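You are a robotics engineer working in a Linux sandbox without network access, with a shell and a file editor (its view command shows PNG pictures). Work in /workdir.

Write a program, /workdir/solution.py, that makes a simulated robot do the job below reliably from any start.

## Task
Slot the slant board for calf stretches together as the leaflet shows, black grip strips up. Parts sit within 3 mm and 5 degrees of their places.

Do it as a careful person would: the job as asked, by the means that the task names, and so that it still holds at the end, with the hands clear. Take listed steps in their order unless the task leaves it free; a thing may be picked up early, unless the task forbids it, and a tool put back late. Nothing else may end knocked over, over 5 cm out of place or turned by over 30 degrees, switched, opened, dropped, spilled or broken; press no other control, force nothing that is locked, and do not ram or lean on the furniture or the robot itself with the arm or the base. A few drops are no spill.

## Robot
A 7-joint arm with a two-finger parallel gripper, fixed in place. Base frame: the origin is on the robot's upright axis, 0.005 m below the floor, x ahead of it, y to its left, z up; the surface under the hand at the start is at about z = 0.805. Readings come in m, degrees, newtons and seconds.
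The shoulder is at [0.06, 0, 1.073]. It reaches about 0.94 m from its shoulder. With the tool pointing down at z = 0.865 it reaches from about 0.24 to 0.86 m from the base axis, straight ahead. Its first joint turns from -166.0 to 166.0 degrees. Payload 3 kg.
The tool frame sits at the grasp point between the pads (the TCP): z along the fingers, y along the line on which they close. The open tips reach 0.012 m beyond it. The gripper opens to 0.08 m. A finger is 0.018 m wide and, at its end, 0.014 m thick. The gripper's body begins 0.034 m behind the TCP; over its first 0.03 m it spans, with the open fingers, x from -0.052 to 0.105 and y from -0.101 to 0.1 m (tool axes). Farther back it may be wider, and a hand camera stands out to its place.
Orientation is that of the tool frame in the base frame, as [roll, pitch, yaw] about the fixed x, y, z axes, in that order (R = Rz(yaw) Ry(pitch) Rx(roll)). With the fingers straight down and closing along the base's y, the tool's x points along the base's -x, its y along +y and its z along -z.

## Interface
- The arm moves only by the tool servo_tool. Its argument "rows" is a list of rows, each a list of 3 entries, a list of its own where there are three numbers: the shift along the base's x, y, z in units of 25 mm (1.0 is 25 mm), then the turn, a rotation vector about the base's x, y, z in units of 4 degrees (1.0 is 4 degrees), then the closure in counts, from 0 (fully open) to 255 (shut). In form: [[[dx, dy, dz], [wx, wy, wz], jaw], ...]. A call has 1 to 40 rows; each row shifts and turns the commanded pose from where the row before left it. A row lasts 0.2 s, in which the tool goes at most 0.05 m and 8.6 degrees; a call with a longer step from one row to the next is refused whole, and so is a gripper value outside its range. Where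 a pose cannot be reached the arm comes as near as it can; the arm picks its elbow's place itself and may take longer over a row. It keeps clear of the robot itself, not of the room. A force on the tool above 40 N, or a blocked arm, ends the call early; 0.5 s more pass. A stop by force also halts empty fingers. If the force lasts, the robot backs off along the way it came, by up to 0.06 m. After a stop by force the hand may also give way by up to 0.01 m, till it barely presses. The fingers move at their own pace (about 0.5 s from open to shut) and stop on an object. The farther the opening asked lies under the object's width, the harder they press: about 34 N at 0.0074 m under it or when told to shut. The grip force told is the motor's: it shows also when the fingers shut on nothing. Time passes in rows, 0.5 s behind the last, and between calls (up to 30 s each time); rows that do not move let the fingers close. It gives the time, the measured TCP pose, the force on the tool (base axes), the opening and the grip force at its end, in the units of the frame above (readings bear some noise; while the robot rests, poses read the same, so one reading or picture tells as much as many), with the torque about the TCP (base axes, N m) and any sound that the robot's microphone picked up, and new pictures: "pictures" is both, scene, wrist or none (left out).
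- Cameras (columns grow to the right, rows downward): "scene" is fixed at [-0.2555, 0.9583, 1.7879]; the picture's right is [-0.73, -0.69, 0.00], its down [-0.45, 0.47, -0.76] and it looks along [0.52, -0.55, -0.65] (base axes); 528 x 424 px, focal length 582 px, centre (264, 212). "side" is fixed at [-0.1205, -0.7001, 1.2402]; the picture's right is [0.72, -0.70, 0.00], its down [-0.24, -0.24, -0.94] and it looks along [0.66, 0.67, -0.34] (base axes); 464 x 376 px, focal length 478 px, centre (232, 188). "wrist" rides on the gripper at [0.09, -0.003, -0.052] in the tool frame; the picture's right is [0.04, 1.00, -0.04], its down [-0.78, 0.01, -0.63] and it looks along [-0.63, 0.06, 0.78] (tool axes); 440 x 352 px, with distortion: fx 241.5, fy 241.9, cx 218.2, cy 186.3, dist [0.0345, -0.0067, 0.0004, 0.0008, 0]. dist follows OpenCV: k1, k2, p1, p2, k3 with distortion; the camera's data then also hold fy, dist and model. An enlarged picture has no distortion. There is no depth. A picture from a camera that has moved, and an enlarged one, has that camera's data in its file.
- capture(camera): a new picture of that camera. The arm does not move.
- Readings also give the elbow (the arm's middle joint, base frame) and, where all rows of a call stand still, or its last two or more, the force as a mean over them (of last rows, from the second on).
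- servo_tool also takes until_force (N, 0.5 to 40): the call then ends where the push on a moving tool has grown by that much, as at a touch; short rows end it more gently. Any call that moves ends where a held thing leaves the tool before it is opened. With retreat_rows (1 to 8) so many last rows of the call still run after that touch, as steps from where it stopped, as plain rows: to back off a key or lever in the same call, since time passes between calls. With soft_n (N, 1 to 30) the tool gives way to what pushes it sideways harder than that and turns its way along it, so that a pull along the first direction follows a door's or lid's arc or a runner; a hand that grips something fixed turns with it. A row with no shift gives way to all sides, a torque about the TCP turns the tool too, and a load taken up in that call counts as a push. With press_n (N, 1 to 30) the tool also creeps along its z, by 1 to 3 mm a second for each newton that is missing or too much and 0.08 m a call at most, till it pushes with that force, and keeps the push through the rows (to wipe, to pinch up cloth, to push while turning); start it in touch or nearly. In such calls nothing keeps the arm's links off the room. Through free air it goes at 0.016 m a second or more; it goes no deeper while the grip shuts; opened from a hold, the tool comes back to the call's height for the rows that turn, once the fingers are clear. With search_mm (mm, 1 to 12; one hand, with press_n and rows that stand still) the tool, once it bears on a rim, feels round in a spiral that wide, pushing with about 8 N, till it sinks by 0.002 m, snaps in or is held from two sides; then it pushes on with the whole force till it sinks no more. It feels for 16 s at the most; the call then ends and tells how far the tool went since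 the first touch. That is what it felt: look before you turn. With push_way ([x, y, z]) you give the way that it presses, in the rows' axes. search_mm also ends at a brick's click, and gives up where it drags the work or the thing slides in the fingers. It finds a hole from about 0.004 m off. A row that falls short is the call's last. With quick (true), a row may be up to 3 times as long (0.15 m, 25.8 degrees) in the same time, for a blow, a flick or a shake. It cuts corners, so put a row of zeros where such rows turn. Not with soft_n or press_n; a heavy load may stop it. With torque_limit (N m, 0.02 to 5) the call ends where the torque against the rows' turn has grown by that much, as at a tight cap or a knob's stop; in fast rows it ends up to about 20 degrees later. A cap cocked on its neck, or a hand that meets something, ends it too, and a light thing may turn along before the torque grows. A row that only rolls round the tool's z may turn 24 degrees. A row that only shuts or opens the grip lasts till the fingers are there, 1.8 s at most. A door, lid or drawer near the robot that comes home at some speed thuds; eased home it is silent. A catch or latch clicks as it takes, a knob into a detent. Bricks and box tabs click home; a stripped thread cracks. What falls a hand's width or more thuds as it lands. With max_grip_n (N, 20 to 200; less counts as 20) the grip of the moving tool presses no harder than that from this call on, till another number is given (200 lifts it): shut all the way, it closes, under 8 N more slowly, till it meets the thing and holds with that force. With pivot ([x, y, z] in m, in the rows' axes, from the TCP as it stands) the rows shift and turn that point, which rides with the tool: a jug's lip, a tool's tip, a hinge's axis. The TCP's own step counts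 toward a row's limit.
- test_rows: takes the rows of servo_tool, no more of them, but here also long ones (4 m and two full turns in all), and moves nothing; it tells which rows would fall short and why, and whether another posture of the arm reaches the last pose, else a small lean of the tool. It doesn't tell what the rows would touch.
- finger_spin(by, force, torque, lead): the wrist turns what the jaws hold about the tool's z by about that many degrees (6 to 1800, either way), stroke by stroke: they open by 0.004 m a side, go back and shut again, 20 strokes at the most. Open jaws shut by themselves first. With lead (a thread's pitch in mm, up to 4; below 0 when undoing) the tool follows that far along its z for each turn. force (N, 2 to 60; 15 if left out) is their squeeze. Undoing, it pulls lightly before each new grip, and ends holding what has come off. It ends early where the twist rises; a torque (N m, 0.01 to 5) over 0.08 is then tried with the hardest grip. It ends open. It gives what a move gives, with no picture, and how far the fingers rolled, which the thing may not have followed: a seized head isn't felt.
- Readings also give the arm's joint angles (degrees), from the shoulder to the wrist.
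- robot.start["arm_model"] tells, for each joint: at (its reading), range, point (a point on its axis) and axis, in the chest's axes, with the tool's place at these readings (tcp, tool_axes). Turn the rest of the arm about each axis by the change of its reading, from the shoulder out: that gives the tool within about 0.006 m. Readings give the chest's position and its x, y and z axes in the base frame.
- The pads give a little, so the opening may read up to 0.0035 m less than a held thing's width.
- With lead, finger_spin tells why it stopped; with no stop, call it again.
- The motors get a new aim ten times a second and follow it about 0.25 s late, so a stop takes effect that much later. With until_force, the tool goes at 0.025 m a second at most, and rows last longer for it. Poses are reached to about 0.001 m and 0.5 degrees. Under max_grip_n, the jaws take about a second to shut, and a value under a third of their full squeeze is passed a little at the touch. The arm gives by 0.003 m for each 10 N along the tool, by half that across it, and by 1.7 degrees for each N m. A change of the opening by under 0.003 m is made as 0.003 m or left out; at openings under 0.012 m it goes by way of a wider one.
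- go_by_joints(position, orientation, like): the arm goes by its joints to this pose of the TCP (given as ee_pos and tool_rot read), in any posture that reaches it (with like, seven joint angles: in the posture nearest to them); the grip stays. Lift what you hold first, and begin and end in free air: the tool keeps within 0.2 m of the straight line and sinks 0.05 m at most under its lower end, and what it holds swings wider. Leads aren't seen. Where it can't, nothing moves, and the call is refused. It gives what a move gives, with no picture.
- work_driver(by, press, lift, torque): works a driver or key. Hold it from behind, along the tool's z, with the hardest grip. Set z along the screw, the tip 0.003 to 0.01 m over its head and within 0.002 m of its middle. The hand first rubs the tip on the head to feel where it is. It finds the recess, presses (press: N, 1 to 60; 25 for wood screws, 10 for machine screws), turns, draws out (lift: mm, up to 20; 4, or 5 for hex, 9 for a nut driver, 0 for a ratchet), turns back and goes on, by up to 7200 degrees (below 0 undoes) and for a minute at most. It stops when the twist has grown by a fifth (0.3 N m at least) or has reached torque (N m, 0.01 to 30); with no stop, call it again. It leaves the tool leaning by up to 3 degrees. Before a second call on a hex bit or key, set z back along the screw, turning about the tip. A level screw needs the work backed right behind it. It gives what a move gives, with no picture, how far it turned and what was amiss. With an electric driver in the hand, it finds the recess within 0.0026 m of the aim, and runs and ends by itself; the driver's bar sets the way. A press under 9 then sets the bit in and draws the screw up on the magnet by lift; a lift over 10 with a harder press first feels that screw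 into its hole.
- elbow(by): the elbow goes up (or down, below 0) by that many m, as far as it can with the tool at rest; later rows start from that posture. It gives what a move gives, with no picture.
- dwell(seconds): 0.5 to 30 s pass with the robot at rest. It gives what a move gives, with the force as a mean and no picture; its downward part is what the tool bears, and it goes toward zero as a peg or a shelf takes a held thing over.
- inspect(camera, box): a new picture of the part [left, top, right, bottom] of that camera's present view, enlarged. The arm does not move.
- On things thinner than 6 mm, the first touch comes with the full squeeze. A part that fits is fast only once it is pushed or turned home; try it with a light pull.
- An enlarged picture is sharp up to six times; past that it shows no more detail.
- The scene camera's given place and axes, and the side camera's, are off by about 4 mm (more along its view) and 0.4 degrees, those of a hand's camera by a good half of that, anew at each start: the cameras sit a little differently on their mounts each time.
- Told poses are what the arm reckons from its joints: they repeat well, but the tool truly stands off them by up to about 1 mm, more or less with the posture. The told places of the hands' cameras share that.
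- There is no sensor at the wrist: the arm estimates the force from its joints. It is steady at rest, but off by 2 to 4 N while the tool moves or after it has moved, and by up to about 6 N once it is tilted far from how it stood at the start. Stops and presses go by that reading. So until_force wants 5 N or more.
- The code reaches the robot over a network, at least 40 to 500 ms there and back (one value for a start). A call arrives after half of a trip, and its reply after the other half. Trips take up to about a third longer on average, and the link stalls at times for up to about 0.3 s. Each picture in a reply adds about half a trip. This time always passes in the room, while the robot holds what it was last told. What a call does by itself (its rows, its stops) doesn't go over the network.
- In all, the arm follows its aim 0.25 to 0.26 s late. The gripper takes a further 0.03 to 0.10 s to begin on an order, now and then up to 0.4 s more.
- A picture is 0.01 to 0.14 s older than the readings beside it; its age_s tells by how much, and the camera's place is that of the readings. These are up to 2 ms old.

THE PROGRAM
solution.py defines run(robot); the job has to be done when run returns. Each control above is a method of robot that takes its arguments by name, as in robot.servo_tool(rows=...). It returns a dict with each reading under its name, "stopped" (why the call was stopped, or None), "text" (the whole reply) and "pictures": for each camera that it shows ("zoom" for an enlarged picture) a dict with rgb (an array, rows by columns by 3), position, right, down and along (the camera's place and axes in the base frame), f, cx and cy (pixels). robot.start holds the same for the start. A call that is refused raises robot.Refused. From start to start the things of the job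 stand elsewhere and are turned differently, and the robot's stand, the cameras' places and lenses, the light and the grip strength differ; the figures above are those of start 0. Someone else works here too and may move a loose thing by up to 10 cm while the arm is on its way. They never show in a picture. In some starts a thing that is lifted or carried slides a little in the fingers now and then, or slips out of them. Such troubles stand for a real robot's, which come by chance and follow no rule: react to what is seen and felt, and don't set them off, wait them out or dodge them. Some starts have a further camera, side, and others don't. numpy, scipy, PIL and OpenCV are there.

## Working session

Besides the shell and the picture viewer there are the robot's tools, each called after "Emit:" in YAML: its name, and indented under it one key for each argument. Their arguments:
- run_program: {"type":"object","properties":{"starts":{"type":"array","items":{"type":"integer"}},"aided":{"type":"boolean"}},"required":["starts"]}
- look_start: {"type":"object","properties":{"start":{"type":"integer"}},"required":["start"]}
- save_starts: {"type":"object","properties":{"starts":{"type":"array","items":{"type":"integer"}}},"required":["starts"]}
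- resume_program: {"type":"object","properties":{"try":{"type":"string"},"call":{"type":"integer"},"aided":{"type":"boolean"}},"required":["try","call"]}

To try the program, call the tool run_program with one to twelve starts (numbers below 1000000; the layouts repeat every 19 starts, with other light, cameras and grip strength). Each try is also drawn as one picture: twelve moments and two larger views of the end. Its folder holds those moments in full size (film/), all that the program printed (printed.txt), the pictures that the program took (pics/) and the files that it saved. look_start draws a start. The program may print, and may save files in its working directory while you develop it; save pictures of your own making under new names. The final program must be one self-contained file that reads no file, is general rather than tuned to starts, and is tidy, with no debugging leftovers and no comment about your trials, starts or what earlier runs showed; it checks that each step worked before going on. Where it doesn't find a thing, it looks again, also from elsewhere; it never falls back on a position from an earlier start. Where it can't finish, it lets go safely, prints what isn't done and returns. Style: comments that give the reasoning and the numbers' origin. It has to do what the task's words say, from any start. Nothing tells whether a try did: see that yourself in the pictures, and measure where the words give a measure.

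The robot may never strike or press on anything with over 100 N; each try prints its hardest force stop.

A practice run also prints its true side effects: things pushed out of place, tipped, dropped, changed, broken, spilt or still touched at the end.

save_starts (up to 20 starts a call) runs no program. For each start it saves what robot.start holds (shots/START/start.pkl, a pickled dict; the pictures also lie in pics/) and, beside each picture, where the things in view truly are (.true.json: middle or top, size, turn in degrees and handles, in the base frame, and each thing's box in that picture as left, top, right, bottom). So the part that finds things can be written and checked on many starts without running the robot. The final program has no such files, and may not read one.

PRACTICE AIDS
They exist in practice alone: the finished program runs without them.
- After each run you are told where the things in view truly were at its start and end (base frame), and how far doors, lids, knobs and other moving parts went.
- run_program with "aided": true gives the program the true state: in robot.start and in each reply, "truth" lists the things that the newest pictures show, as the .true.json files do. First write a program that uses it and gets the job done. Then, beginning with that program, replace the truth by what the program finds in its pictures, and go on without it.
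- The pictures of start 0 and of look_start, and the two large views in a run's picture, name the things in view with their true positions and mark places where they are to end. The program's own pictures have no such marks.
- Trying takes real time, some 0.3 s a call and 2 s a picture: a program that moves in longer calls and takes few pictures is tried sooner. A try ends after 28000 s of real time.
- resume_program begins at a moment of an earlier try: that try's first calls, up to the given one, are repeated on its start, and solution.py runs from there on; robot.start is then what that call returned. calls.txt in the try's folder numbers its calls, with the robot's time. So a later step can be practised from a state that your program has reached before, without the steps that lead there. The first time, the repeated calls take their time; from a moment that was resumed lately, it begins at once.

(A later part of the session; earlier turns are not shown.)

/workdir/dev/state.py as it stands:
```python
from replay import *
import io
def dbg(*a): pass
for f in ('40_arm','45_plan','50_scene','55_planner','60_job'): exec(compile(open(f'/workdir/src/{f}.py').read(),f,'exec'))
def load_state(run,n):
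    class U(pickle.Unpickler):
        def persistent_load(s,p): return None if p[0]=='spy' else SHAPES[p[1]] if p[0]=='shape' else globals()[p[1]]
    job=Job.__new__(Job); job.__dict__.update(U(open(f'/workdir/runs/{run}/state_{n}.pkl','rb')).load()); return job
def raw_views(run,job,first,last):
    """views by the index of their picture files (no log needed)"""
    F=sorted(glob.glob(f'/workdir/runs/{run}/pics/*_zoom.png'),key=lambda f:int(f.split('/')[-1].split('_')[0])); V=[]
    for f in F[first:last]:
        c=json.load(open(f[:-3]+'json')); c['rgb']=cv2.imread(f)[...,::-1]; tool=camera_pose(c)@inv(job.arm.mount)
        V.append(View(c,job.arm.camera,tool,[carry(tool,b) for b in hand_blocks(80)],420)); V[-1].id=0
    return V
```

```bash
cd /workdir && cat src/45_plan.py src/55_planner.py
```

```text
# --------------------------------------------------------------------------------------
# Where the parts go, and the ways to hold them.
# --------------------------------------------------------------------------------------

def leaflet(scale, near_side):
    """Steps 2 to 6 of the leaflet: each part's name and pose in the plate's frame.

    The tall rib goes first, because beside the low one it is in the hand's way. The slats
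    go from the heel bar upwards, so the uphill finger always has room."""
    steps = [(name, shift(x) @ turn(90 * Z)) for name, (x, *_) in RIBS.items()]
    steps += [("wedge", shift(y=side * GAUGE)) for side in (near_side, -near_side)]
    for name, along in zip(["heel bar"] + ["slat"] * 5, PEGS):
        steps.append((name, on_slope(along) @ shift(z=BARS[name][2]) @ turn(90 * Z)))
    return [(name, pose(frame[:3, :3], frame[:3, 3] * scale)) for name, frame in steps]


def twins(name, frame):
    """The poses in which a part looks and fits the same."""
    return [frame] if name == "wedge" else [frame, frame @ turn(180 * Z)]


def mates(name, scale):
    """The two points at which a part meets those that carry it."""
    if name in RIBS:
        return scale * box([-RIBS[name][1], RIBS[name][1]], [0], [-TAB])
    if name in BARS:
        return scale * box([-GAUGE, GAUGE], [0], [-BARS[name][2]])
    return scale * np.array([(x, 0, z) for x, z in WEDGE_NOTCHES])


def stances(name):
    """The axes that can point up while the part rests on a level surface."""
    return [Z, -X, Y, -Y] + [X] * (name != "wedge") + [-Z] * (name in ("slat", *RIBS))


def turns_left(name, up):
    """How many quarter turns it takes to set a part upright, given its axis that points up.

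    The hand is too wide to roll a part over near the desk; it can only tip it about the
    line on which the jaws close. So the way leads over standing on end. The tall rib is
    wider than the jaws open, so lying flat it is first taken by its tab."""
    axis = abs(up).argmax()
    return (1, 3 if name == "tall rib" else 2, 0 if up[2] > 0 else 2)[axis]


def entry_tilt(below, scale, depth):
    """How a slat, gripped `depth` below its top, gets onto its pegs: the angle by which it
    leans uphill, and the height of its underside above the slope when it is let go.

    The gap to the part below is narrower than a finger (9 mm at the heel bar, 14 mm at a
    slat). Leaning lifts the downhill fingertip over that part while the pegs are already in
    the holes. This is the least lean that gets them half in, or else as deep as they go."""
    _, half, height = np.multiply(BARS["slat"], scale)
    _, their_half, their_height = np.multiply(BARS[below], scale)
    wall = scale * (PEGS[1] - PEGS[0] if below == "heel bar" else PEGS[2] - PEGS[1]) - their_half
    angles = np.radians(np.arange(38))
    over = their_height + 0.5 - (height - depth) / np.cos(angles) - wall * np.tan(angles)
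    heights = np.maximum(half * np.sin(angles), over).clip(scale * PEG_LENGTH / 2)
    return np.degrees(angles[heights.argmin()]), heights.min()


class Grip:
    """The tool's pose in a part's frame, and the part's width there. The hand may come in
    rolled by a few degrees; the part lines up with the pads as they close."""

    def __init__(self, frame, width, cost=0.0, roll=0.0):
        self.frame, self.width, self.cost, self.roll = frame, width, cost, roll
        self.rolled = frame @ turn(roll * X)


class Entry:
    """How a part that is held with the grip comes down on its seat."""

    def __init__(self, part, seat, grip, below):
        self.seat, self.grip, self.up = seat, grip, seat[:3, 2]
        self.mates = mates(part.name, part.scale)
        self.middle = carry(seat, self.mates).mean(0)
        # The heights at which something has to find its slot or hole. A wedge meets the tall
        # rib with its notch, then that rib's notch and the low rib, then the low rib's notch.
        self.gates = part.scale * np.array([85, 43, 23] if part.name == "wedge" else [PEG_LENGTH])
        self.tilt = self.stop = 0.0
        if part.name == "slat":
            self.tilt, self.stop = entry_tilt(below, part.scale, -carry(grip.frame, FINGERTIP)[:, 2].min())

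    def tool(self, height):
        return (shift(*(self.middle + height * self.up)) @ turn(self.tilt * unit(np.cross(self.up, Z)))
                @ shift(*-self.middle) @ self.seat @ self.grip.frame)

    def height(self, tool):
        return (carry(tool @ inv(self.grip.frame), self.mates).mean(0) - self.middle) @ self.up


def sunk(depth, pitch):
    """A pitched tool whose fingertips' foremost corner lies at z = depth."""
    return shift(z=depth - carry(turn(pitch * Y), FINGERTIP)[:, 2].max()) @ turn(pitch * Y)


def top_of(name, scale):
    """A frame on a part's top, over its centre of mass, with z leading into the part."""
    top = on_slope(160) if name == "wedge" else shift(z=RIBS[name][2] if name in RIBS else 0)
    return pose(top[:3, :3], top[:3, 3] * scale) @ turn(180 * X)


@functools.lru_cache
def fitting_grips(name, scale):
    """The grips with which a part can be put in its place: from above, near its centre of
    mass. Boards are taken with the whole pad; bars so that the fingers clear what is below."""
    top, depth = top_of(name, scale), {"slat": 9, "heel bar": 18}.get(name, 25)
    width = 2 * scale * (BARS[name][1] if name in BARS else BOARD)
    pitches = (0, 10, -10) if name in BARS else (0, 10, -10, 20, -20)
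    # The far wedge may stand so far off that the hand only gets there leaning.
    rolls = range(-10, 11, 2) if name == "wedge" else (0, 3, -3)
    grips = []
    for flip, slide, pitch in itertools.product((0, 180), range(-24, 25, 12), pitches):
        frame = top @ shift(slide) @ sunk(depth, pitch) @ turn(flip * Z)
        cost = abs(slide) / 12 + abs(pitch) / 10 + (name == "wedge") * flip / 60
        if hand_clears(frame, width + 4, [Part(name, np.eye(4), scale)]):
            grips += [Grip(frame, width, cost + abs(roll) / 2, roll) for roll in rolls]
    return grips


def grips_along(part, face, pitch):
    """The grips that come in through a face of the part (a frame: the jaws close along its y
    and enter along its z) and have 40 square mm of each pad on the part. The cost grows with
    the twist that the part's weight can put on the pads."""
    solids, corners = part.solids(), part.corners()
    inside = box(*map(np.arange, corners.min(0) + 2, corners.max(0), [4] * 3))
    inside = inside[depth_in(inside, solids) > 0]
    weight = 4 ** 3 * len(inside) * 7e-6    # newtons, for wood of 700 kg a cubic metre
    pad = box(range(-8, 9, 2), [0], range(-5, 12, 2))
    low, high = np.sort(carry(inv(face), corners), axis=0)[[0, -1]]
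    for x in np.arange(low[0] - 7, high[0] + 7, 1 if high[0] - low[0] < 110 else 4):
        probes = box([x], np.linspace(low[1], high[1], 9), [0]).clip(low + 1, high - 1) * (1, 1, 0)
        surface = passage(carry(face, probes), face[:3, 2], solids)[0].min()
        for depth in {min(depth, high[2] - low[2] - 1.2) for depth in (14, 22)}:
            frame = face @ shift(x, 0, surface) @ sunk(depth, pitch)
            near, far = passage(carry(frame, pad), face[:3, 1], solids)
            touch, width = pad[(near < near.min() + 5) & (far > far.max() - 5)], far.max() - near.min()
            if 0 < width < FULLY_OPEN - 2.5 and len(touch) >= 10:
                lever = norm((carry(inv(frame), inside.mean(0)) - touch.mean(0))[::2])
                radius = norm(touch - touch.mean(0), axis=1).mean()
                yield Grip(frame @ shift(y=near.min() + width / 2), width,
                           weight * lever / radius / 5 + 80 / len(touch))


@functools.lru_cache
def all_grips(name, scale):
    """For each way of turning the hand: the grips that keep it off the part, best first, and
    thinned out to one in 8 mm."""
    part, groups = Part(name, np.eye(4), scale), []
    for (across, entry), sign, pitch in itertools.product(
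            itertools.permutations((X, Y, Z), 2), (-1, 1), (0, 15, -15, 33, -33, 45, -45)):
        face = pose(np.c_[np.cross(across, sign * entry), across, sign * entry])
        grips = sorted(grips_along(part, face, pitch), key=lambda grip: grip.cost)
        for flip in (0, 180):
            groups.append([])
            for grip in grips:
                frame = grip.frame @ turn(flip * Z)
                if (all(norm(frame - other.frame) >= 8 for other in groups[-1])
                        and hand_clears(frame, min(grip.width + 3.2, FULLY_OPEN), [part])):
                    groups[-1].append(Grip(frame, grip.width, grip.cost))
    return list(filter(None, groups))


def hand_clears(tool, opening, parts):
    """Whether the hand is 1 mm clear of the parts."""
    points = carry(tool, hand_points(round(opening * 2) / 2))
    for part in parts:
        corners = part.corners()
        near = points[((points > corners.min(0) - 6) & (points < corners.max(0) + 6)).all(1)]
        if len(near) and depth_in(near, part.solids(pegs=True)).max() > -1:
            return False
    return True


# --------------------------------------------------------------------------------------
# Choosing grips, and spots on the desk to set parts down.
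# --------------------------------------------------------------------------------------

MOST_TILT = 60.0    # beyond this the wrist comes near the desk
APPROACH = 45.0     # the hand comes in and leaves this far along the fingers
# A part to pick up, and how. Without a spot, it goes straight to its place in the board.
Move = collections.namedtuple("Move", "part grip opening spot")


class Planner:
    def __init__(self, arm, scene):
        self.arm, self.scene = arm, scene
        self.failed = []    # tool poses at which a grip has failed

    def hand_fits(self, tool, opening, parts):
        """Whether the hand is clear of the parts and the desk. Where the desk isn't bare there
        may be the parts' stands, which are up to 30 mm high."""
        desk, own = self.scene.desk, hand_points(round(opening))
        points = carry(tool, own)
        floor = np.where(own[:, 2] > -37, -1.5, np.where(desk.below(points, desk.clutter), 32, 8))
        return (points[:, 2] - self.scene.table > floor).all() and hand_clears(tool, opening, parts)

    def opening_for(self, part, grip, obstacles):
        """The widest opening with which the hand can come in for the grip, or None."""
        tool = part.pose @ grip.rolled
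        others = [other for other in obstacles if other is not part and not other.held]
        openings = [min(grip.width + 2 * room, FULLY_OPEN) for room in (8, 5, 3, 1.6)]
        if self.hand_fits(tool, openings[-1], others) and self.arm.reaches(tool):
            for opening in openings:
                if all(self.hand_fits(tool @ shift(z=-back), opening, others) for back in (0, 15, 30, APPROACH)):
                    return opening
        return None

    def cost(self, part, grip):
        """A grip is dearer where one like it has failed, and with the camera turned outwards."""
        tool = part.pose @ grip.rolled
        failures = sum(np.less(apart(tool, other), (15, 12)).all() for other in self.failed)
        return grip.cost + 3 * failures + abs(self.arm.polar(tool)[3] - 20) / 100

    def entry(self, grip):
        """How the part that is due gets to its seat with this grip, or None."""
        arm, scene = self.arm, self.scene
        due, build = scene.to_come()[0], [scene.plate] + scene.built
        entries = [Entry(due, seat, grip, build[-1].name)
                   for seat in twins(due.name, scene.seat(due.name, due.place))]
        for entry in sorted(entries, key=lambda entry: abs(arm.polar(entry.tool(0))[3] - 20)):
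            # 3 mm short of the end, where a fingertip is meant to be all but touching.
            tool = entry.tool(entry.stop + 3)
            if arm.reaches(tool) and self.hand_fits(tool, grip.width, build):
                return entry
        return None

    def fitting_move(self, part, obstacles):
        """The best way to take the part so that it can go straight to its place, or None."""
        found, least = None, np.inf
        due = part.name == self.scene.to_come()[0].name
        grips = fitting_grips(part.name, part.scale) if lean(part.pose) < 40 else []
        for cost, k in sorted((self.cost(part, grip), k) for k, grip in enumerate(grips)):
            opening = cost < least and self.opening_for(part, grips[k], obstacles)
            if opening and (not due or self.entry(grips[k])):
                cost += 5 / (opening - grips[k].width)
                if cost < least:
                    found, least = Move(part, grips[k], opening, None), cost
        return found

    def moves(self, part, obstacles, most_turns):
        """Grips, openings and stances for setting the part down with at most so many quarter
        turns left: the best one for each way of the hand, in order of merit."""
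        options = []
        for grips, up in itertools.product(all_grips(part.name, part.scale), stances(part.name)):
            left = turns_left(part.name, up)
            tilts = np.degrees(np.arccos(np.clip(-grips[0].frame[:3, 2] @ np.c_[part.pose[2, :3], up], -1, 1)))
            if left <= most_turns and tilts.max() < MOST_TILT:
                options.append((self.cost(part, grips[0]) + 10 * left + tilts.sum() / 40, grips, up))
        for _, grips, up in sorted(options, key=lambda option: option[0]):
            placed = resting(part, up, 0).pose
            for grip in sorted(grips, key=lambda grip: self.cost(part, grip)) if self.failed else grips:
                own = hand_points(round(grip.width))
                if (carry(placed @ grip.frame, own)[:, 2] > np.where(own[:, 2] > -37, 0, 8)).all():
                    opening = self.arm.spare_reach(part.pose @ grip.frame) > 0 and self.opening_for(part, grip, obstacles)
                    if opening:
                        yield grip, opening, up
                        break

    def spot_for(self, part, grip, up):
        """The part as it will stand on the bare desk, or None. The hand has to get there,
        and get at it again when its turn comes."""
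        arm, scene, desk = self.arm, self.scene, self.scene.bare_desk()
        model, left = resting(part, up, 0), turns_left(part.name, up)
        hand = carry(model.pose @ grip.frame, thinned(hand_points(FULLY_OPEN), 150))
        options = []
        for heading in range(0, 360, 15):
            outline, low = (desk.spots[:, None] + carry(turn(heading * Z), points)
                            for points in (model.outline(), hand))
            # What stands may topple, so it wants more room than a bar that lies.
            room = desk.below(outline, desk.room).min(1).clip(max=20 + model.corners()[:, 2].max() / 4)
            risk = (desk.below(low, desk.clutter) * ramp(hand[:, 2], 250, 50)).mean(1)
            worth = (room - 300 * risk - norm(desk.spots - part.middle(), axis=1) / 50
                     - (norm(desk.spots - arm.shoulder, axis=1) - 650).clip(0) / 6)
            options += [(worth[k], heading, desk.spots[k]) for k in np.flatnonzero(room > 6)]
        obstacles = [other for other in scene.others(part) if not other.held]
        obstacles += itertools.takewhile(lambda other: other.name != part.name, scene.to_come())
        tried = set()
        for _, heading, spot in sorted(options, key=lambda option: -option[0]):
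            placed = part.at(shift(*spot) @ turn(heading * Z) @ model.pose)
            placed.set_aside, region = True, (heading, *spot // 80)
            if region not in tried and arm.reaches(placed.pose @ grip.frame):
                tried.add(region)
                if (all(depth_in(placed.outline(), other.solids()).max() < -12 for other in obstacles)
                        and self.opening_for(placed, grip, obstacles)
                        and (next(self.moves(placed, obstacles, left - 1), None) if left
                             else self.fitting_move(placed, obstacles))):
                    return placed
        return None

    def detour(self, part):
        """A move that sets the part down nearer to upright, or at least with room round it."""
        scene = self.scene
        left = turns_left(part.name, part.pose[2, :3])
        for most_turns in (left - part.set_aside, left + 1):
            for grip, opening, up in itertools.islice(self.moves(part, scene.others(), most_turns), 8):
                spot = self.spot_for(part, grip, up)
                if spot:
                    return Move(part, grip, opening, spot)
        return None

    def choices(self):
        """Moves (or None) in the order in which they should be made."""
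        scene = self.scene
        due = scene.to_come()[0]
        free = [part for part in scene.loose if not any(lies_over(other, part) for other in scene.loose)]
        free.sort(key=lambda part: norm(part.middle() - scene.plate.middle()))
        wanted = [part for part in free if part.name == due.name]
        # First what lies on the build, then what the next part would shut off from the hand.
        fixed = [scene.plate, due] + scene.built
        for part in itertools.chain((part for part in free if lies_over(part, scene.plate)),
                                    (part for part in free if not self.fitting_move(part, fixed))):
            if part in wanted:
                yield self.fitting_move(part, scene.others())
            yield self.detour(part)
        yield from (self.fitting_move(part, scene.others()) for part in wanted)
        yield from map(self.detour, wanted)
        # Last, clear away the neighbours of a wanted part.
        for part in scene.loose:
            near = [other for other in free if 0 < norm(other.middle() - part.middle()) < 180]
            near.sort(key=lambda other: norm(other.middle() - part.middle()))
            yield from map(self.detour, near if part.name == due.name else ())
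```

```bash
cd /workdir && cat src/50_scene.py
```

```text
# --------------------------------------------------------------------------------------
# What is known of the work place, and the looks that keep it up to date.
# --------------------------------------------------------------------------------------

class Scene:
    def __init__(self, arm):
        self.arm = arm
        self.plate = self.held = self.desk = None
        self.steps, self.built, self.loose, self.cameras = [], [], [], []
        self.leads = []     # where parts were that are not there any more
        # Each search is made from a little elsewhere than the one before.
        self.offsets = itertools.cycle(np.array([(0, 0, 0), (55, 60, 0), (-40, -50, 0)]))
        # A first guess, good to about 15 mm: the desk is 270 mm below the shoulder.
        self.table, self.scale = arm.shoulder[2] - 270, 1.0

    def others(self, part=None):
        parts = [self.plate, self.held] + self.built + self.loose
        return [other for other in parts if other is not None and other is not part]

    def to_come(self):
        """The parts that are not built in yet, as they will sit."""
        parts = []
        for name, place in self.steps[len(self.built):]:
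            parts.append(Part(name, self.plate.pose @ place, self.scale))
            parts[-1].place = place
        return parts

    def lacks(self, part):
        """How many parts like this one are not accounted for."""
        return (sum(name == part.name for name, _ in self.steps)
                - sum(other.name == part.name for other in self.others()))

    def forget(self, part):
        self.loose.remove(part)
        self.leads.append(part.middle())

    def skyline(self):
        """A height above all parts. The finished board is at most 175 mm high."""
        return 20 + max([self.table + 175] + [part.corners()[:, 2].max() for part in self.others(self.held)])

    def crossing(self, goal):
        """The height at which the hand, and what it holds, get to a pose above all parts."""
        arm, hang = self.arm, 0
        for polar in np.linspace(arm.polar(arm.aim), arm.polar(goal), 5):
            tool = arm.from_polar(polar)
            points = np.r_[carry(tool, hand_points(FULLY_OPEN)),
                           self.held.corners(tool) if self.held else np.zeros((0, 3))]
            hang = max(hang, tool[2, 3] - points[:, 2].min())
        return self.skyline() + hang

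    def go(self, goal):
        self.arm.travel(goal, self.crossing(goal))

    def hover(self, goal):
        self.go(self.arm.drawn_in(shift(z=max(self.crossing(goal) - goal[2, 3], 0)) @ goal))

    def pictures_of(self, points, distance):
        """Look down at each point in turn, from the nearer end of the list. The camera
        zigzags, for views from along one line can't tell an edge from a stripe on the desk."""
        arm, views = self.arm, []
        if norm(points[0] - arm.pose[:3, 3]) > norm(points[-1] - arm.pose[:3, 3]):
            points = points[::-1]
        for point, pitch in zip(points, itertools.cycle((12, 28))):
            self.go(arm.viewpoint(point, distance, bearing(point - arm.shoulder), pitch))
            views.append(arm.look(point + box([-220, 220], [-220, 220], [0])))
        return views

    def fixed_views(self, points):
        return [self.arm.look(points, camera) for camera in self.cameras]

    def facing(self, frame):
        """Tool axes, fingers down, with the camera on the robot's side along the frame's x."""
        way = frame[:3, 0] * np.sign(frame[:3, 0] @ (frame[:3, 3] - self.arm.shoulder))
        return tool_axes(bearing(way))

    # ---- the plate and the cameras -------------------------------------------------

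    def find_plate(self):
        """Scan an arc in front of the robot; failing that, wider and farther ones."""
        arm = self.arm
        for reach, azimuths in ((500, range(-20, 81, 20)), (430, range(-90, 121, 21)),
                                (650, range(-90, 121, 15))):
            views = self.pictures_of([carry(shift(*arm.shoulder[:2]) @ turn(azimuth * Z),
                                            [reach, 0, self.table]) for azimuth in azimuths], 520)
            arm.camera.grey = np.median([view.rgb.mean() for view in views])
            plates = []
            for scale in (0.96, 1.04):
                plate = Part("plate", np.eye(4), scale)
                plates += find(plate, at_rest(plate, [Z], views, self.table - FELT), views, [])
            dbg('plates', [(round(p.score, 2), p.pose[:3, 3].round(), p.scale) for p in plates])
            if plates:
                self.plate = max(plates, key=lambda plate: plate.score)
                return
        raise Trouble("the base plate is nowhere to be seen")

    def calibrate(self):
        """Views of the plate from all round give its pose, the kit's scale and the error in
        the camera's told pose; a touch ties the camera's height to the fingertips."""
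        arm, plate = self.arm, self.plate
        plate.pose = shift(*plate.pose[:3, 3]) @ turn(bearing(plate.pose[:3, 0]) * Z)
        azimuth = bearing(plate.pose[:3, 3] - arm.shoulder)
        arm.camera.error, views = np.eye(4), []
        for x, distance, hand, pitch in ((0, 400, 0, 30), (0, 330, -80, 10), (-70, 190, 0, 15),
                                         (70, 190, 0, 15), (0, 330, 0, -10), (0, 260, 90, 15),
                                         (0, 330, 170, 0)):
            goal = arm.viewpoint(carry(plate.pose, x * X), distance, azimuth + hand, pitch)
            arm.travel(goal, self.table + 205 if distance > 200 else 0)
            views.append(arm.look(plate.corners()))
            if len(views) == 1:
                fixed = [arm.look(plate.corners(), Camera(name, picture))
                         for name, picture in arm.robot.start["pictures"].items() if name != "wrist"]
        slack = [10, 10, 15, 0.05, 0.05, 3]
        fit([plate], views, slack, reaches=(12, 8, 8, 5, 3, 2, 1, 0.6), scale_slack=0.05,
            camera_slack=[2.5, 2.5, 5, 0.3, 0.3, 0.3])
        dbg('plate', [round(judge(plate, [v]), 2) for v in views], untwist(plate.pose), plate.scale * 100, untwist(arm.camera.error))
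        if min(judge(plate, [view]) for view in (views[0], views[-1])) < 0.3:
            raise Trouble("the base plate has moved while it was measured")
        touch = shift(*carry(plate.pose, [15, 0, TIP])) @ self.facing(plate.pose @ turn(90 * Z))
        arm.jaw = arm.counts(0)
        self.go(shift(z=15) @ touch)
        met = arm.move(shift(z=-8) @ touch, 10, until_force=6)
        arm.nudge(-2 * Z)
        late = touch[2, 3] - arm.pose[2, 3]
        dbg('touch', late, arm.force)
        arm.nudge(40 * Z, 100)
        arm.jaw = arm.counts(FULLY_OPEN)
        if not met:
            raise Trouble("the base plate is not where it was seen")
        arm.camera.error = shift(*(late * arm.mount[2, :3])) @ arm.camera.error
        fit([plate], views, slack, reaches=(1.5, 1, 0.6), scale_slack=0.05,
            camera_slack=[2, 1e-2, 1e-2, 0.3, 0.3, 0.3])
        dbg('plate', judge(plate, views), untwist(plate.pose), plate.scale * 100, untwist(arm.camera.error))
        self.scale = plate.scale
        self.table = plate.pose[2, 3] - PLATE[2] * plate.scale
        self.cameras = [view.camera for view in fixed if self.line_up(view)]

    def line_up(self, view):
        """Correct a fixed camera by its view of the plate; it is told some 10 mm off there."""
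        plate, camera = self.plate, view.camera
        camera.grey = 1.1 * view.rgb.mean()
        moves = box(range(-45, 46, 3), range(-45, 46, 3), [0]) @ view.pose[:3, :3].T
        seen = best(plate, np.array([shift(*move) @ plate.pose for move in moves]), [view], 1)[0]
        told, true = unit(carry(inv(view.pose), [seen[:3, 3], plate.pose[:3, 3]]))
        camera.error = turn(np.degrees(np.cross(told, true)))
        fit([plate], [view], 1e-4, reaches=(6, 4, 2.5, 1.5, 1), camera_slack=[4, 4, 15, 0.4, 0.4, 0.4])
        dbg('camera', camera.name, judge(plate, [view]), untwist(camera.error), view.id)
        return judge(plate, [view]) > SEEN

    # ---- the loose parts -----------------------------------------------------------

    def survey(self):
        """Pictures of the desk on both sides of the plate and behind it."""
        desk = shift(*self.plate.pose[:2, 3], self.table + 30) @ self.facing(
            self.plate.pose @ turn(90 * Z)) @ DOWN
        spots = [(30, -700), (30, -580), (30, -460), (30, -340), (20, -220), (190, -90), (190, 0),
                 (190, 90), (0, 220), (0, 340), (0, 460), (0, 580)]
        views = self.pictures_of(carry(desk, [(x, y, 0) for x, y in spots] + next(self.offsets)), 470)
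        self.desk = Desk(views, self.plate, self.table)
        return views

    def bare_desk(self):
        if self.desk.stale and not self.held:
            self.survey()
        return self.desk

    def pictures_round(self, spot):
        along = 75 * unit(np.cross(Z, spot - self.arm.shoulder))
        spot = np.r_[spot[:2], self.table + 30] + next(self.offsets) / 2
        return self.pictures_of([spot - along, spot - along, spot + along, spot + along], 420)

    def search(self):
        """Look for the missing parts where they were last, then all over the desk."""
        while self.leads:
            self.take_stock(self.pictures_round(self.leads.pop()))
        for _ in range(2):
            if any(map(self.lacks, self.to_come())):
                self.take_stock(self.survey())

    def take_stock(self, views):
        """Drop the loose parts that the views show to be gone, and add those that they show."""
        self.loose = [part for part in self.loose if self.refresh(part, views)]
        # The most distinctive parts come first, for what is known can't be mistaken for another.
        models = [Part(name, np.eye(4), self.scale) for name in ("tall rib", "heel bar", "low rib", "slat", "wedge")]
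        for part in filter(self.lacks, models):
            found = find(part, at_rest(part, [Z], views, self.table), views, self.others(), self.lacks(part))
            self.loose += [guess for guess in found if guess.score > CLEAR]
            for guess in found: dbg('found', guess.name, True, guess.score, guess.middle(), bearing(guess.pose[:3, 0]), lean(guess.pose), views[0].id)
        # Any pose at all is slow to search and turns up look-alikes, so each gets a close look.
        for part in filter(self.lacks, models):
            rough = np.r_[at_rest(part, stances(part.name), views, self.table),
                          leaning(part, views, self.table, self.others())]
            for guess in filter(self.lacks, find(part, rough, views, self.others(), self.lacks(part) + 2)):
                close = self.close_views(guess.middle(), 0, guess.corners())
                fit([guess], close, 5, self.others())
                dbg('found', guess.name, False, guess.score, judge(guess, close, self.others()), guess.middle(), guess.pose[2, :3], views[0].id, close[0].id)
                if judge(guess, close, self.others()) > SEEN:
                    self.loose.append(guess)
                if guess.name == "heel bar" and lean(guess.pose) > 90:
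                    # It is the same either way up.
                    guess.pose = guess.pose @ shift(z=-BARS["heel bar"][2] * self.scale) @ turn(180 * X)

    def refresh(self, part, views):
        """Correct a loose part's pose if it is in plain view. False if it is plainly gone."""
        others, top = self.others(part), part.outline()
        top = top[top[:, 2] > top[:, 2].mean()]
        views = [view for view in views if view.shows(top, others).mean() > 0.7]
        if len(views) < 2:
            return True
        seen = part.at(part.pose)
        fit([seen], views, 2, others)
        score = judge(seen, views, others)
        dbg('refresh', part.name, score, untwist(inv(part.pose) @ seen.pose))
        if score > SEEN:
            part.pose = seen.pose
        return score > GONE

    def close_views(self, point, hand, frame_points):
        """Two views of a point from 110 mm apart, with the hand turned about as given."""
        arm, views = self.arm, []
        goal = arm.viewpoint(point, max(self.skyline() + 70 - point[2], 240),
                             bearing(point - arm.shoulder) + np.clip(hand, -100, 185), 15)
        for side in (-1, 1):
            self.go(arm.leant_in(goal @ shift(y=55 * side), point))
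            views.append(arm.look(frame_points))
        return views

    def track(self, part, views, slack, reaches):
        """Make a loose part's pose exact; if it isn't there any more, it counts as missing."""
        before = part.pose
        fit([part], views, slack, self.others(part), reaches)
        part.score = judge(part, views, self.others(part))
        dbg('track', part.name, part.score, untwist(inv(before) @ part.pose), [v.id for v in views])
        if part.score < SEEN:
            self.forget(part)
            raise Trouble(f"the {part.name} is not where it was seen")

    # ---- the held part and the build -----------------------------------------------

    def measure_hold(self, roll=0.0, cameras=()):
        """Measure how the part sits in the fingers; it may have slid or turned between them.

        The hand's camera sees one half of it; fixed cameras add the other."""
        arm, held = self.arm, self.held
        others = self.others(held)
        views = [arm.look(held.corners(arm.pose), camera) for camera in (None, *cameras)]
        across = abs(held.pose[1, :3]) > 0.7

        def fitted(frame, slide, swing, reaches):
            seen = held.at(frame, held=True)
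            slack = np.r_[np.where(across, 0.2, slide), np.where(across, swing, 0.1 + abs(roll) / 5)]
            fit([seen], views, slack, others, reaches)
            seen.score = judge(seen, views, others)
            return seen

        seen = fitted(held.pose, 1, 0.6, (2, 1.5, 1, 0.6))
        dbg('hold', seen.score, [round(judge(seen, [v], others), 2) for v in views], untwist(inv(held.pose) @ seen.pose), [v.id for v in views])
        slides = box((0, -7, 7), (0, -5, 5, -10, 10, -17, 17, -25, 25), (0, -4, 4, 8, 13, 19))
        for along, pitch, drop in sorted(slides, key=norm) + list(box([0], range(30, 330, 8), [0, 8])):
            if seen.score > SURE:
                break
            slid = fitted(shift(along, 0, drop) @ turn(pitch * Y) @ held.pose, 5, 5, (5, 3, 1.5, 0.7))
            if slid.score > max(seen.score + 0.05, SEEN):
                seen = slid
                dbg('SLID', seen.score, untwist(seen.pose @ inv(held.pose)))
        held.pose = seen.pose

    def carriers(self, name):
        below = RIBS if name == "wedge" else ["wedge"] if name in BARS else []
        return [part for part in self.built if part.name in below]

    def seat(self, name, place):
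        """Where a part has to go, by the parts that carry it: they have play in their slots."""
        goal, carriers = self.plate.pose @ place, self.carriers(name)
        if not carriers:
            return goal
        ideal, actual = carry(goal, mates(name, self.scale)), []
        for point in ideal:
            carrier = max(carriers, key=lambda part: depth_in(point, part.solids()))
            actual.append(carry(carrier.pose @ inv(self.plate.pose @ carrier.place), point))
        swing = wrap(bearing(actual[1] - actual[0]) - bearing(ideal[1] - ideal[0]))
        return shift(*np.mean(actual, 0)) @ turn(swing * Z) @ shift(*-ideal.mean(0)) @ goal

    def measure_build(self, views, parts):
        """Update the pose of the build as a whole, then those of the given parts in it."""
        whole = joined([self.plate] + self.built)
        others = [other for other in self.others(self.plate) if other not in self.built]
        fit([whole], views, [5, 5, 1, 0.02, 0.02, 2], others, (7, 4, 2.5, 1.5, 1, 0.6))
        dbg('build', judge(whole, views, others), untwist(inv(self.plate.pose) @ whole.pose), [v.id for v in views])
        if judge(whole, views, others) < GONE:
            self.find_build(whole)
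            raise Trouble("the base plate has moved")
        self.move_build(whole.pose)
        for part in parts:
            seen = part.at(part.pose)
            fit([seen], views, [1, 1, 0.7, 0.5, 0.3, 1], self.others(part), reaches=(2, 1.2, 0.8, 0.6))
            part.score = judge(seen, views, self.others(part))
            if part.score > SEEN:
                part.pose = seen.pose
            dbg('  ', part.name, part.score, untwist(inv(self.plate.pose @ part.place) @ seen.pose))

    def is_home(self, part):
        """Whether measure_build saw the part on its seat. The limits leave 1 mm and 2 degrees
        of the task's tolerance for the play of the parts below."""
        error = untwist(inv(self.seat(part.name, part.place)) @ part.pose)
        return part.score > SEEN and abs(error[:3]).max() < 2 and norm(error[3:]) < 3

    def move_build(self, plate_pose):
        step = plate_pose @ inv(self.plate.pose)
        for part in [self.plate] + self.built:
            part.pose = step @ part.pose

    def find_build(self, whole):
        """Find the plate, with all that is on it, after it has been pushed across the desk."""
        plate, others = self.plate, [self.held] if self.held else []
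        views = self.pictures_round(plate.middle())
        rough = np.concatenate([resting_poses(plate, view, self.table) for view in views])
        rough = best(plate, rough[norm(middles_of(plate, rough) - plate.middle(), axis=1) < 200], views, 2000)
        # First in line is where it was, for the alarm may have been false.
        rough, most = np.r_[[plate.pose], rough], GONE
        for _ in range(12):
            if len(rough):
                whole.pose = rough[0]
                rough = rough[norm(rough[:, :3, 3] - whole.pose[:3, 3], axis=1) > 8]
                fit([whole], views, [8, 8, 1, 0.02, 0.02, 3], others, (10, 7, 4, 2.5, 1.5, 1))
                dbg('found build', judge(whole, views, others), untwist(inv(plate.pose) @ whole.pose))
                if judge(whole, views, others) > most:
                    most = judge(whole, views, others)
                    self.move_build(whole.pose)
```

```bash
cd /workdir && cat src/60_job.py dev/hooks.py dev/t17.py
```

```text
# --------------------------------------------------------------------------------------
# The job. Each step is chosen from what is known at that moment, so that after a mishap
# the same loop takes up the work again.
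# --------------------------------------------------------------------------------------

class Job:
    def __init__(self, robot):
        self.arm = Arm(robot)
        self.scene = Scene(self.arm)
        self.planner = Planner(self.arm, self.scene)
        self.move = None    # how the held part was picked up, and what for
        self.tries = 0      # attempts to put the held part down
        self.presses = collections.Counter()    # per step: presses on a part that was not home

    def prepare(self):
        scene = self.scene
        scene.find_plate()
        scene.calibrate()
        near = -np.sign(scene.plate.pose[:3, 1] @ (scene.plate.pose[:3, 3] - self.arm.shoulder))
        scene.steps = leaflet(scene.scale, near)

    def step(self):
        scene = self.scene
        due = scene.to_come()[0]
        if scene.held:
            self.tries += 1
            if self.tries > 3:
                self.put_aside()
            elif self.move.spot:
                self.set_down(self.move.spot)
            else:
                self.insert(due)
            return
        if scene.leads or all(part.name != due.name for part in scene.loose):
            scene.search()
        for part in scene.loose:
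            for place in twins(due.name, due.place) if part.name == due.name else ():
                # A part that is jammed on its way in is no farther off than this.
                near = np.less(apart(part.pose, scene.plate.pose @ place), (20, 35)).all()
                if near and self.presses[len(scene.built)] < 4:
                    self.finish(part, place)
                    return
        self.pick(self.choose(due))

    # ---- picking up and setting down -----------------------------------------------

    def choose(self, due):
        """The next move, made sure of by a close look at the part and its neighbours."""
        arm, scene, seen = self.arm, self.scene, []
        while True:
            move = next(filter(None, self.planner.choices()), None)
            if not move:
                scene.take_stock(scene.survey())
                raise Trouble(f"no {due.name} is to be had")
            if move.part in seen:
                return move
            part, tool = move.part, move.part.pose @ move.grip.frame
            around = part.corners()[:, None] + box([-30, 30], [-30, 30], [0])
            views = scene.close_views((tool[:3, 3] + part.middle()) / 2, arm.polar(tool)[3], around.reshape(-1, 3))
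            scene.track(part, views, 5, (4, 2.5, 1.5, 1, 0.6))
            for other in scene.loose:
                scene.refresh(other, views if other is not part else [])
            seen.append(part)

    def pick(self, move):
        arm, scene, (part, grip, opening, _) = self.arm, self.scene, move
        dbg('grip', part.name, untwist(inv(top_of(part.name, part.scale)) @ grip.frame), 'roll', grip.roll, 'w', grip.width, opening, arm.spare_reach(part.pose @ grip.rolled), arm.polar(part.pose @ grip.rolled), move.spot and (move.spot.middle().round(), move.spot.pose[2, :3].round()))
        arm.jaw = arm.counts(opening)
        scene.go(arm.drawn_in(part.pose @ grip.rolled @ shift(z=-APPROACH), 2))
        # The more the hand is tilted, the less its told pose agrees with that of the last look.
        doubt = max(tilt_of(arm.pose) / 12, 1)
        scene.track(part, [arm.look(part.corners())], doubt * np.array([1, 1, 0.3, 0.2, 0.2, 1]),
                    (2 * doubt, 2.5, 1.5, 1, 0.6))
        tool = part.pose @ grip.rolled
        self.planner.failed.append(tool)
        if arm.move(tool, 25, until_force=9) and apart(arm.pose, tool)[0] > 4:
            scene.forget(part)
            raise Trouble(f"the fingers met something at the {part.name}")
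        arm.set_jaws(0)
        # Closing lines the part up with the pads; only its errors along them remain.
        error = untwist(inv(arm.pose) @ tool) * [1, 0, 1, 0, 1, 0]
        scene.loose.remove(part)
        scene.held = part.at(twist(error) @ inv(grip.frame), held=True)
        self.move, self.tries = move, 0
        if not self.holds():
            raise Trouble(f"the {part.name} is not in the fingers")
        up = part.pose[:3, 2] if lean(part.pose) < 40 else Z
        arm.move(arm.drawn_in(shift(*30 * up) @ arm.aim, 2), 60)
        self.planner.failed.pop()
        self.presses[len(scene.built)] = 0

    def holds(self):
        """The pads give, so the opening reads up to 3.5 mm less than the part's width."""
        width = self.move.grip.width
        return abs(self.arm.opening - width + 1.5) < 3 + 0.1 * width

    def present_grip(self):
        return Grip(inv(self.scene.held.pose), self.move.grip.width)

    def let_go(self, part):
        """Open the jaws, leaving the held part as given, and back away."""
        arm, scene = self.arm, self.scene
        arm.set_jaws(self.move.grip.width + 10)
        scene.held = None
        scene.loose.append(part)
        arm.move(arm.aim @ shift(z=-APPROACH), 50)

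    def set_down(self, spot):
        arm, scene = self.arm, self.scene
        scene.hover(spot.pose @ inv(scene.held.pose))
        scene.measure_hold()
        tool = spot.pose @ inv(scene.held.pose)
        if not self.planner.opening_for(spot, self.present_grip(), scene.others()):
            self.tries = 3
            raise Trouble(f"the {spot.name} has turned in the fingers")
        scene.go(shift(z=45) @ tool)
        self.lower(tool)
        if apart(arm.pose, tool)[0] > 8:
            self.tries = 3
            raise Trouble(f"the desk is not where the {spot.name} was to be set down")
        self.let_go(spot)

    def lower(self, tool):
        """Down until the held part touches, slowly over the last stretch."""
        if not self.arm.move(shift(z=8) @ tool, 25, until_force=8):
            self.arm.move(shift(z=-12) @ tool, 8, until_force=6)
        dbg('lowered', untwist(self.arm.pose @ inv(tool))[3:], (self.arm.pose - tool)[:3, 3])

    def put_aside(self):
        """Get rid of a part that can't go where it was meant to, to take it anew."""
        arm, scene, grip = self.arm, self.scene, self.present_grip()
        part = scene.held.at(arm.pose @ scene.held.pose)
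        for up in stances(part.name) if self.tries == 4 else ():
            spot = self.planner.spot_for(part, grip, up)
            if spot:
                self.set_down(spot)
                return
        self.put_back()

    def put_back(self):
        """Lower the held part where it was picked up, however it sits in the fingers."""
        arm, scene = self.arm, self.scene
        tool = self.move.part.pose @ self.move.grip.rolled
        scene.hover(tool)
        self.lower(tool)
        self.let_go(scene.held.at(arm.pose @ scene.held.pose))

    # ---- putting together ----------------------------------------------------------

    def entry(self):
        entry = self.planner.entry(self.present_grip())
        if not entry:
            self.tries = 3
            raise Trouble(f"the {self.scene.held.name} can't be put in the way it is held")
        return entry

    def insert(self, due):
        arm, scene = self.arm, self.scene
        scene.hover(self.entry().tool(0))
        scene.measure_hold()
        entry, views = self.entry(), []
        # The held part hides the seat from straight above, so look from 40 mm to either side.
        for side in (-1, 1):
            arm.move(shift(*40 * side * entry.seat[:3, 1]) @ shift(z=max(entry.gates[0] + 20, 75))
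                     @ entry.seat @ entry.grip.frame, 100)
            views.append(arm.look(scene.plate.corners()))
        scene.measure_build(views, scene.carriers(due.name))
        entry = self.entry()
        arm.move(entry.tool(entry.gates[0] + 40))
        arm.move(entry.tool(entry.gates[0] + 22), 60)
        scene.measure_hold(self.move.grip.roll, scene.cameras)
        entry = self.entry()
        if not self.slot_in(entry):
            arm.move(entry.tool(entry.gates[0] + 10), 30)
            raise Trouble(f"the {due.name} does not go in")
        part = scene.held.at(entry.seat)
        self.let_go(part)
        if part.name == "slat":
            self.press(part)

    def slot_in(self, entry):
        """Lower the part through its gates. The fits leave about 0.5 mm a side, which is less
        than the arm's error, so the part circles a little while it bears lightly on each."""
        arm, up, stop = self.arm, entry.up, entry.stop
        clear = entry.gates[0] + 1.5 + HOLE_RADIUS * np.sin(np.radians(entry.tilt))

        def show(what):
            dbg(what, ((carry(arm.pose @ inv(entry.grip.frame), entry.mates) - carry(entry.seat, entry.mates)) @ entry.seat[:3, :3]).ravel(), 'aim', entry.height(arm.aim), 'stop', stop, entry.tilt)

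        arm.move(entry.tool(clear + 12), 25, until_force=12)
        arm.move(entry.tool(clear), 20, until_force=7)
        if entry.height(arm.pose) > clear + 5:
            show('blocked')
            return False
        arm.settle(entry.tool(clear), carry(inv(entry.grip.frame), entry.mates), up)
        show('settled')
        for gate in entry.gates:
            if entry.height(arm.aim) > gate + 5:
                arm.nudge((gate + 1 - entry.height(arm.aim)) * up, 15, until_force=7)
            arm.stir(-up, min(entry.height(arm.aim) - max(gate - 2, stop - 0.3), 5), 1.8)
            show('stirred')
        for radius in (2.2, 3, 3, 4):
            # A slat is let go half-way; the other parts go on until they bear on their seats.
            borne = arm.nudge((stop - (0.3 if stop else 5) - entry.height(arm.aim)) * up, 8, until_force=7)
            show('lowered')
            if entry.height(arm.pose) < stop + 2:
                return borne or stop
            arm.stir(-up, 2.5, radius)
        return False

    def press(self, part):
        """Push a part home with the shut fingertips.

        A slat that was let go leaning jams on its pegs under a straight push. So the fingers
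        first follow the arc of its raised edge, which swings it level."""
        arm, scale, up = self.arm, part.scale, part.pose[:3, 2]
        top = part.pose @ top_of(part.name, scale) @ shift(z=-TIP)
        top = min((top, top @ turn(180 * Z)), key=lambda tool: abs(arm.polar(tool)[3] - 20))
        uphill = unit(Z - up[2] * up)
        arm.jaw = arm.counts(0)
        if apart(arm.aim, top)[0] < 80 and apart(arm.aim, top)[1] < 60:
            arm.move(shift(*28 * up) @ top, 60)
        else:
            self.scene.go(shift(*45 * up) @ top)
        if part.name == "slat":
            for along, above in ((2, 16), (-6.5, 9.5), (-8.5, -2)):
                arm.move(shift(*(along * uphill + above * up) * scale) @ top, 10, until_force=7)
                dbg('arc', untwist(inv(top) @ arm.pose))
            arm.nudge(6 * up)
            arm.move(shift(*14 * up) @ top, 60)
        arm.move(shift(*-3 * up) @ top, 15, until_force=10)
        dbg('pressed', untwist(inv(top) @ arm.pose))
        arm.nudge(APPROACH * up, 80)

    def finish(self, part, place):
        """Count a part on its seat as built in, once it is seen to be home."""
        arm, scene = self.arm, self.scene
        part.place = place
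        while True:
            part.pose = scene.seat(part.name, place)
            arm.jaw = arm.counts(FULLY_OPEN)
            top = (part.pose @ top_of(part.name, part.scale))[:3, 3]
            views = scene.close_views(top, arm.polar(arm.pose)[3], scene.plate.corners())
            scene.measure_build(views, scene.carriers(part.name) + [part])
            if scene.is_home(part):
                break
            self.presses[len(scene.built)] += 1
            if self.presses[len(scene.built)] > 2:
                scene.forget(part)
                raise Trouble(f"the {part.name} is not home")
            self.press(part.at(scene.seat(part.name, place)))
        scene.loose.remove(part)
        scene.built.append(part)
        scene.desk.stale = True

    def regroup(self):
        """After a step has failed: back off, and take note if the part has left the fingers."""
        arm, scene = self.arm, self.scene
        arm.send([arm.aim] * 3)
        if scene.held and not self.holds():
            scene.leads.append(scene.held.at(arm.pose @ scene.held.pose).middle())
            scene.held = None
            arm.set_jaws(arm.opening + 10)
        arm.move(arm.drawn_in(arm.aim @ shift(z=-25 if scene.held else -APPROACH), 2), 40)
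        if not scene.held:
            arm.jaw = arm.counts(FULLY_OPEN)


def run(robot):
    job = Job(robot)
    for _ in range(8):
        try:
            if not job.scene.steps:
                job.prepare()
            while job.scene.to_come():
                job.step()
            return
        except Trouble as trouble:
            print(trouble); dbg('TROUBLE', trouble)
            job.regroup()

# ---- development hooks ----
import pickle, time, traceback
_LOG = []; _T0 = time.time(); _views = []; _ov = {}; _f = open('trace.txt', 'w')
def dbg(*a):
    print(*[np.round(x, 2) if isinstance(x, (np.ndarray, float, np.floating)) else x for x in a], file=_f, flush=True)
np.set_printoptions(suppress=True, linewidth=200, legacy='1.25')
class _Spy:
    def __init__(s, r): s.r = r; s.start = r.start; s.Refused = r.Refused; s.n = 0; s.truth = {}
    def __getattr__(s, k):
        def f(**a):
            s.n += 1
            r = getattr(s.r, k)(**a)
            if 'truth' in r and k == 'inspect': _LOG.append((s.n, r['truth']))
            if 'ee_pos' in r:
                extra = [l for l in r['text'].split('\n') if l.split(':')[0] not in ('time_s','ee_pos','tool_rot','wrist_force','wrist_torque','gripper_width','finger_force','joint angles','elbow','chest position','chest axes','mean force',"joints allow a turn about the tool's z of")]
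                dbg('   #%d t%.0f' % (s.n, r['time_s']), len(a.get('rows', [])), {q: v for q, v in a.items() if q not in ('rows', 'push_way')} or '', np.array(r['ee_pos']) * 1000, 'F', r['wrist_force'], 'w', round(r['gripper_width'] * 1000, 1), r['finger_force'], 'q', np.array(r['joint angles']).astype(int), *extra)
            return r
        return f
_look = Arm.look
def look(self, *a, **k):
    v = _look(self, *a, **k); v.id = self.robot.n; _views.append((v.id, v.tool, self.opening, _cams.index(v.camera), v.hand)); return v
Arm.look = look
_send = Arm.send
def send(self, *a, **k):
    r = _send(self, *a, **k); _f.seek(_f.tell() - 1); dbg(' lag', (self.pose - self.aim)[:3, 3].round(1), untwist(self.pose @ inv(self.aim))[3:].round(1)); return r
Arm.send = send
_judge = judge
def judge(part, views, others=(), *a, **k):
    sc = _judge(part, views, others, *a, **k)
    for v in views:
        pts = v.edge_points(part, others)[0]
        _ov.setdefault(getattr(v, 'id', 0), []).append((part.name, part.held, part.pose, part.scale, sc, v.project(carry(part.stretched(v.tool), pts)).astype('f2')))
    return sc
RESUME = None
import io
class _P(pickle.Pickler):
    def persistent_id(s, o):
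        if isinstance(o, _Spy): return ('spy',)
        if isinstance(o, Shape): return ('shape', [k for k, v in SHAPES.items() if v is o][0])
        if isinstance(o, type) and globals().get(o.__name__) is o and (o.__module__ == Job.__module__ or o is Move): return ('class', o.__name__)
_step = Job.step
def step(self):
    dbg('=====', self.scene.to_come()[0].name, len(self.scene.built), 'held' if self.scene.held else '', self.arm.robot.n, 'cpu %.0f' % time.process_time())
    with open('state_%d.pkl' % self.arm.robot.n, 'wb') as f: _P(f).dump(self.__dict__)
    return _step(self)
Job.step = step
_prepare = Job.prepare
def prepare(self):
    if not RESUME: return _prepare(self)
    spy = self.arm.robot
    class U(pickle.Unpickler):
        def persistent_load(s, p): return spy if p[0] == 'spy' else SHAPES[p[1]] if p[0] == 'shape' else globals()[p[1]]
    self.__dict__.update(U(io.BytesIO(_STATE)).load()); spy.n = RESUME; self.arm.take(spy.start); _cams[:] = [self.arm.camera] + self.scene.cameras
Job.prepare = prepare
_ainit = Arm.__init__
def _arminit(self, robot):
    if RESUME: self.robot = robot; self.shoulder = np.array([60, 0, 1073.])
    else: _ainit(self, robot)
Arm.__init__ = _arminit
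_run = run
def run(robot):
    spy = _Spy(robot)
    try: _run(spy)
    except Exception: dbg(traceback.format_exc()); raise
    finally:
        dbg('real', time.time() - _T0, 'cpu', time.process_time())
        pickle.dump(dict(truth=_LOG, views=_views, ov=_ov, cam=[(c.error, c.grey) for c in _cams]), open('log.pkl', 'wb'))
_cams = []; _ci = Camera.__init__
def _cinit(self, *a): _ci(self, *a); _cams.append(self)
Camera.__init__ = _cinit
# offline recovery chains: part of step k lies toppled on the plate / desk
from state import *
import t14
@functools.lru_cache
def desk_of(run,n):
    sc=load_state(run,n).scene; L,D,ids,cam=load_run('/workdir/runs/'+run); W=[w[0] for w in L['views'] if w[3]==0]
    return Desk([D[i] for i in W[13:25]],sc.plate,sc.table)
def chain(run,n,k,seed,verbose=False):
    st=int(run.split('start')[1]); job=load_state(run,n); sc=job.scene; P=job.planner; rng=np.random.default_rng(seed); s=sc.scale
    sc.held=None; sc.desk=desk_of(run,n); P.failed=[]; sc.built=[]; sc.loose=[Part(nm,F,s) for nm,F,_ in true_poses(truth(st),s) if nm!='plate']
    for i in range(k+1):
        due=sc.to_come()[0]; p=min([q for q in sc.loose if q.name==due.name],key=lambda q:norm(q.middle()-sc.plate.middle())); sc.loose.remove(p)
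        if i<k: sc.built.append(due)
    up=[Y,-Y,-Z][rng.integers(3 if p.name=='slat' else 2)]
    for _ in range(3000):
        on=k<2 and seed%2; c=carry(sc.plate.pose,np.r_[rng.uniform(-1,1,2)*((100,40) if on else (330,200)),0]); c[2]=sc.plate.pose[2,3] if on else sc.table+8*(seed%2)
        q=p.at(shift(*c)@turn(rng.uniform(0,360)*Z)@resting(p,up,0).pose)
        if all(depth_in(q.outline(200)+2*Z,o.solids()).max()<-1.5 and not lies_over(o,q) for o in sc.others()) and sc.desk.below(c,(sc.desk.room>0)|(sc.desk.clutter>0)): break
    sc.loose.append(q); o=''; t0=time.time()
    for _ in range(verbose or 7):
        m=next(filter(None,P.choices()),None)
        if not m: o+='!NONE'; break
        if not m.spot:
            if m.part is q: break
            sc.loose.remove(m.part); continue
        o+=(str(turns_left(m.part.name,m.spot.pose[2,:3])) if m.part is q else m.part.name[0])
        if verbose: print(m.part.name,m.grip.frame[:3,3],round(m.grip.cost,1),round(m.grip.width),round(tilt_of(m.part.pose@m.grip.frame)),round(tilt_of(m.spot.pose@m.grip.frame)),m.spot.middle(),job.arm.wrist(m.spot.pose@m.grip.frame)[1:])
        sc.loose.remove(m.part); sc.loose.append(m.spot)
        if m.part is q: q=m.spot
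    chain.job,chain.q=job,q
    return o+'(%d)'%(time.time()-t0)
S=[('017_start11',157),('017_start0',95),('015_start16',223)]+[(r,[int(f.split('_')[-1][:-4]) for f in sorted(glob.glob(f'/workdir/runs/{r}/state_2[12]*'))][0]) for r in ('015_start14','015_start4')]
if __name__=='__main__':
    for k in map(int,sys.argv[1:]):
        for run,n in S: print(k,run,*[chain(run,n,k,seed) for seed in range(3)],flush=True)
```

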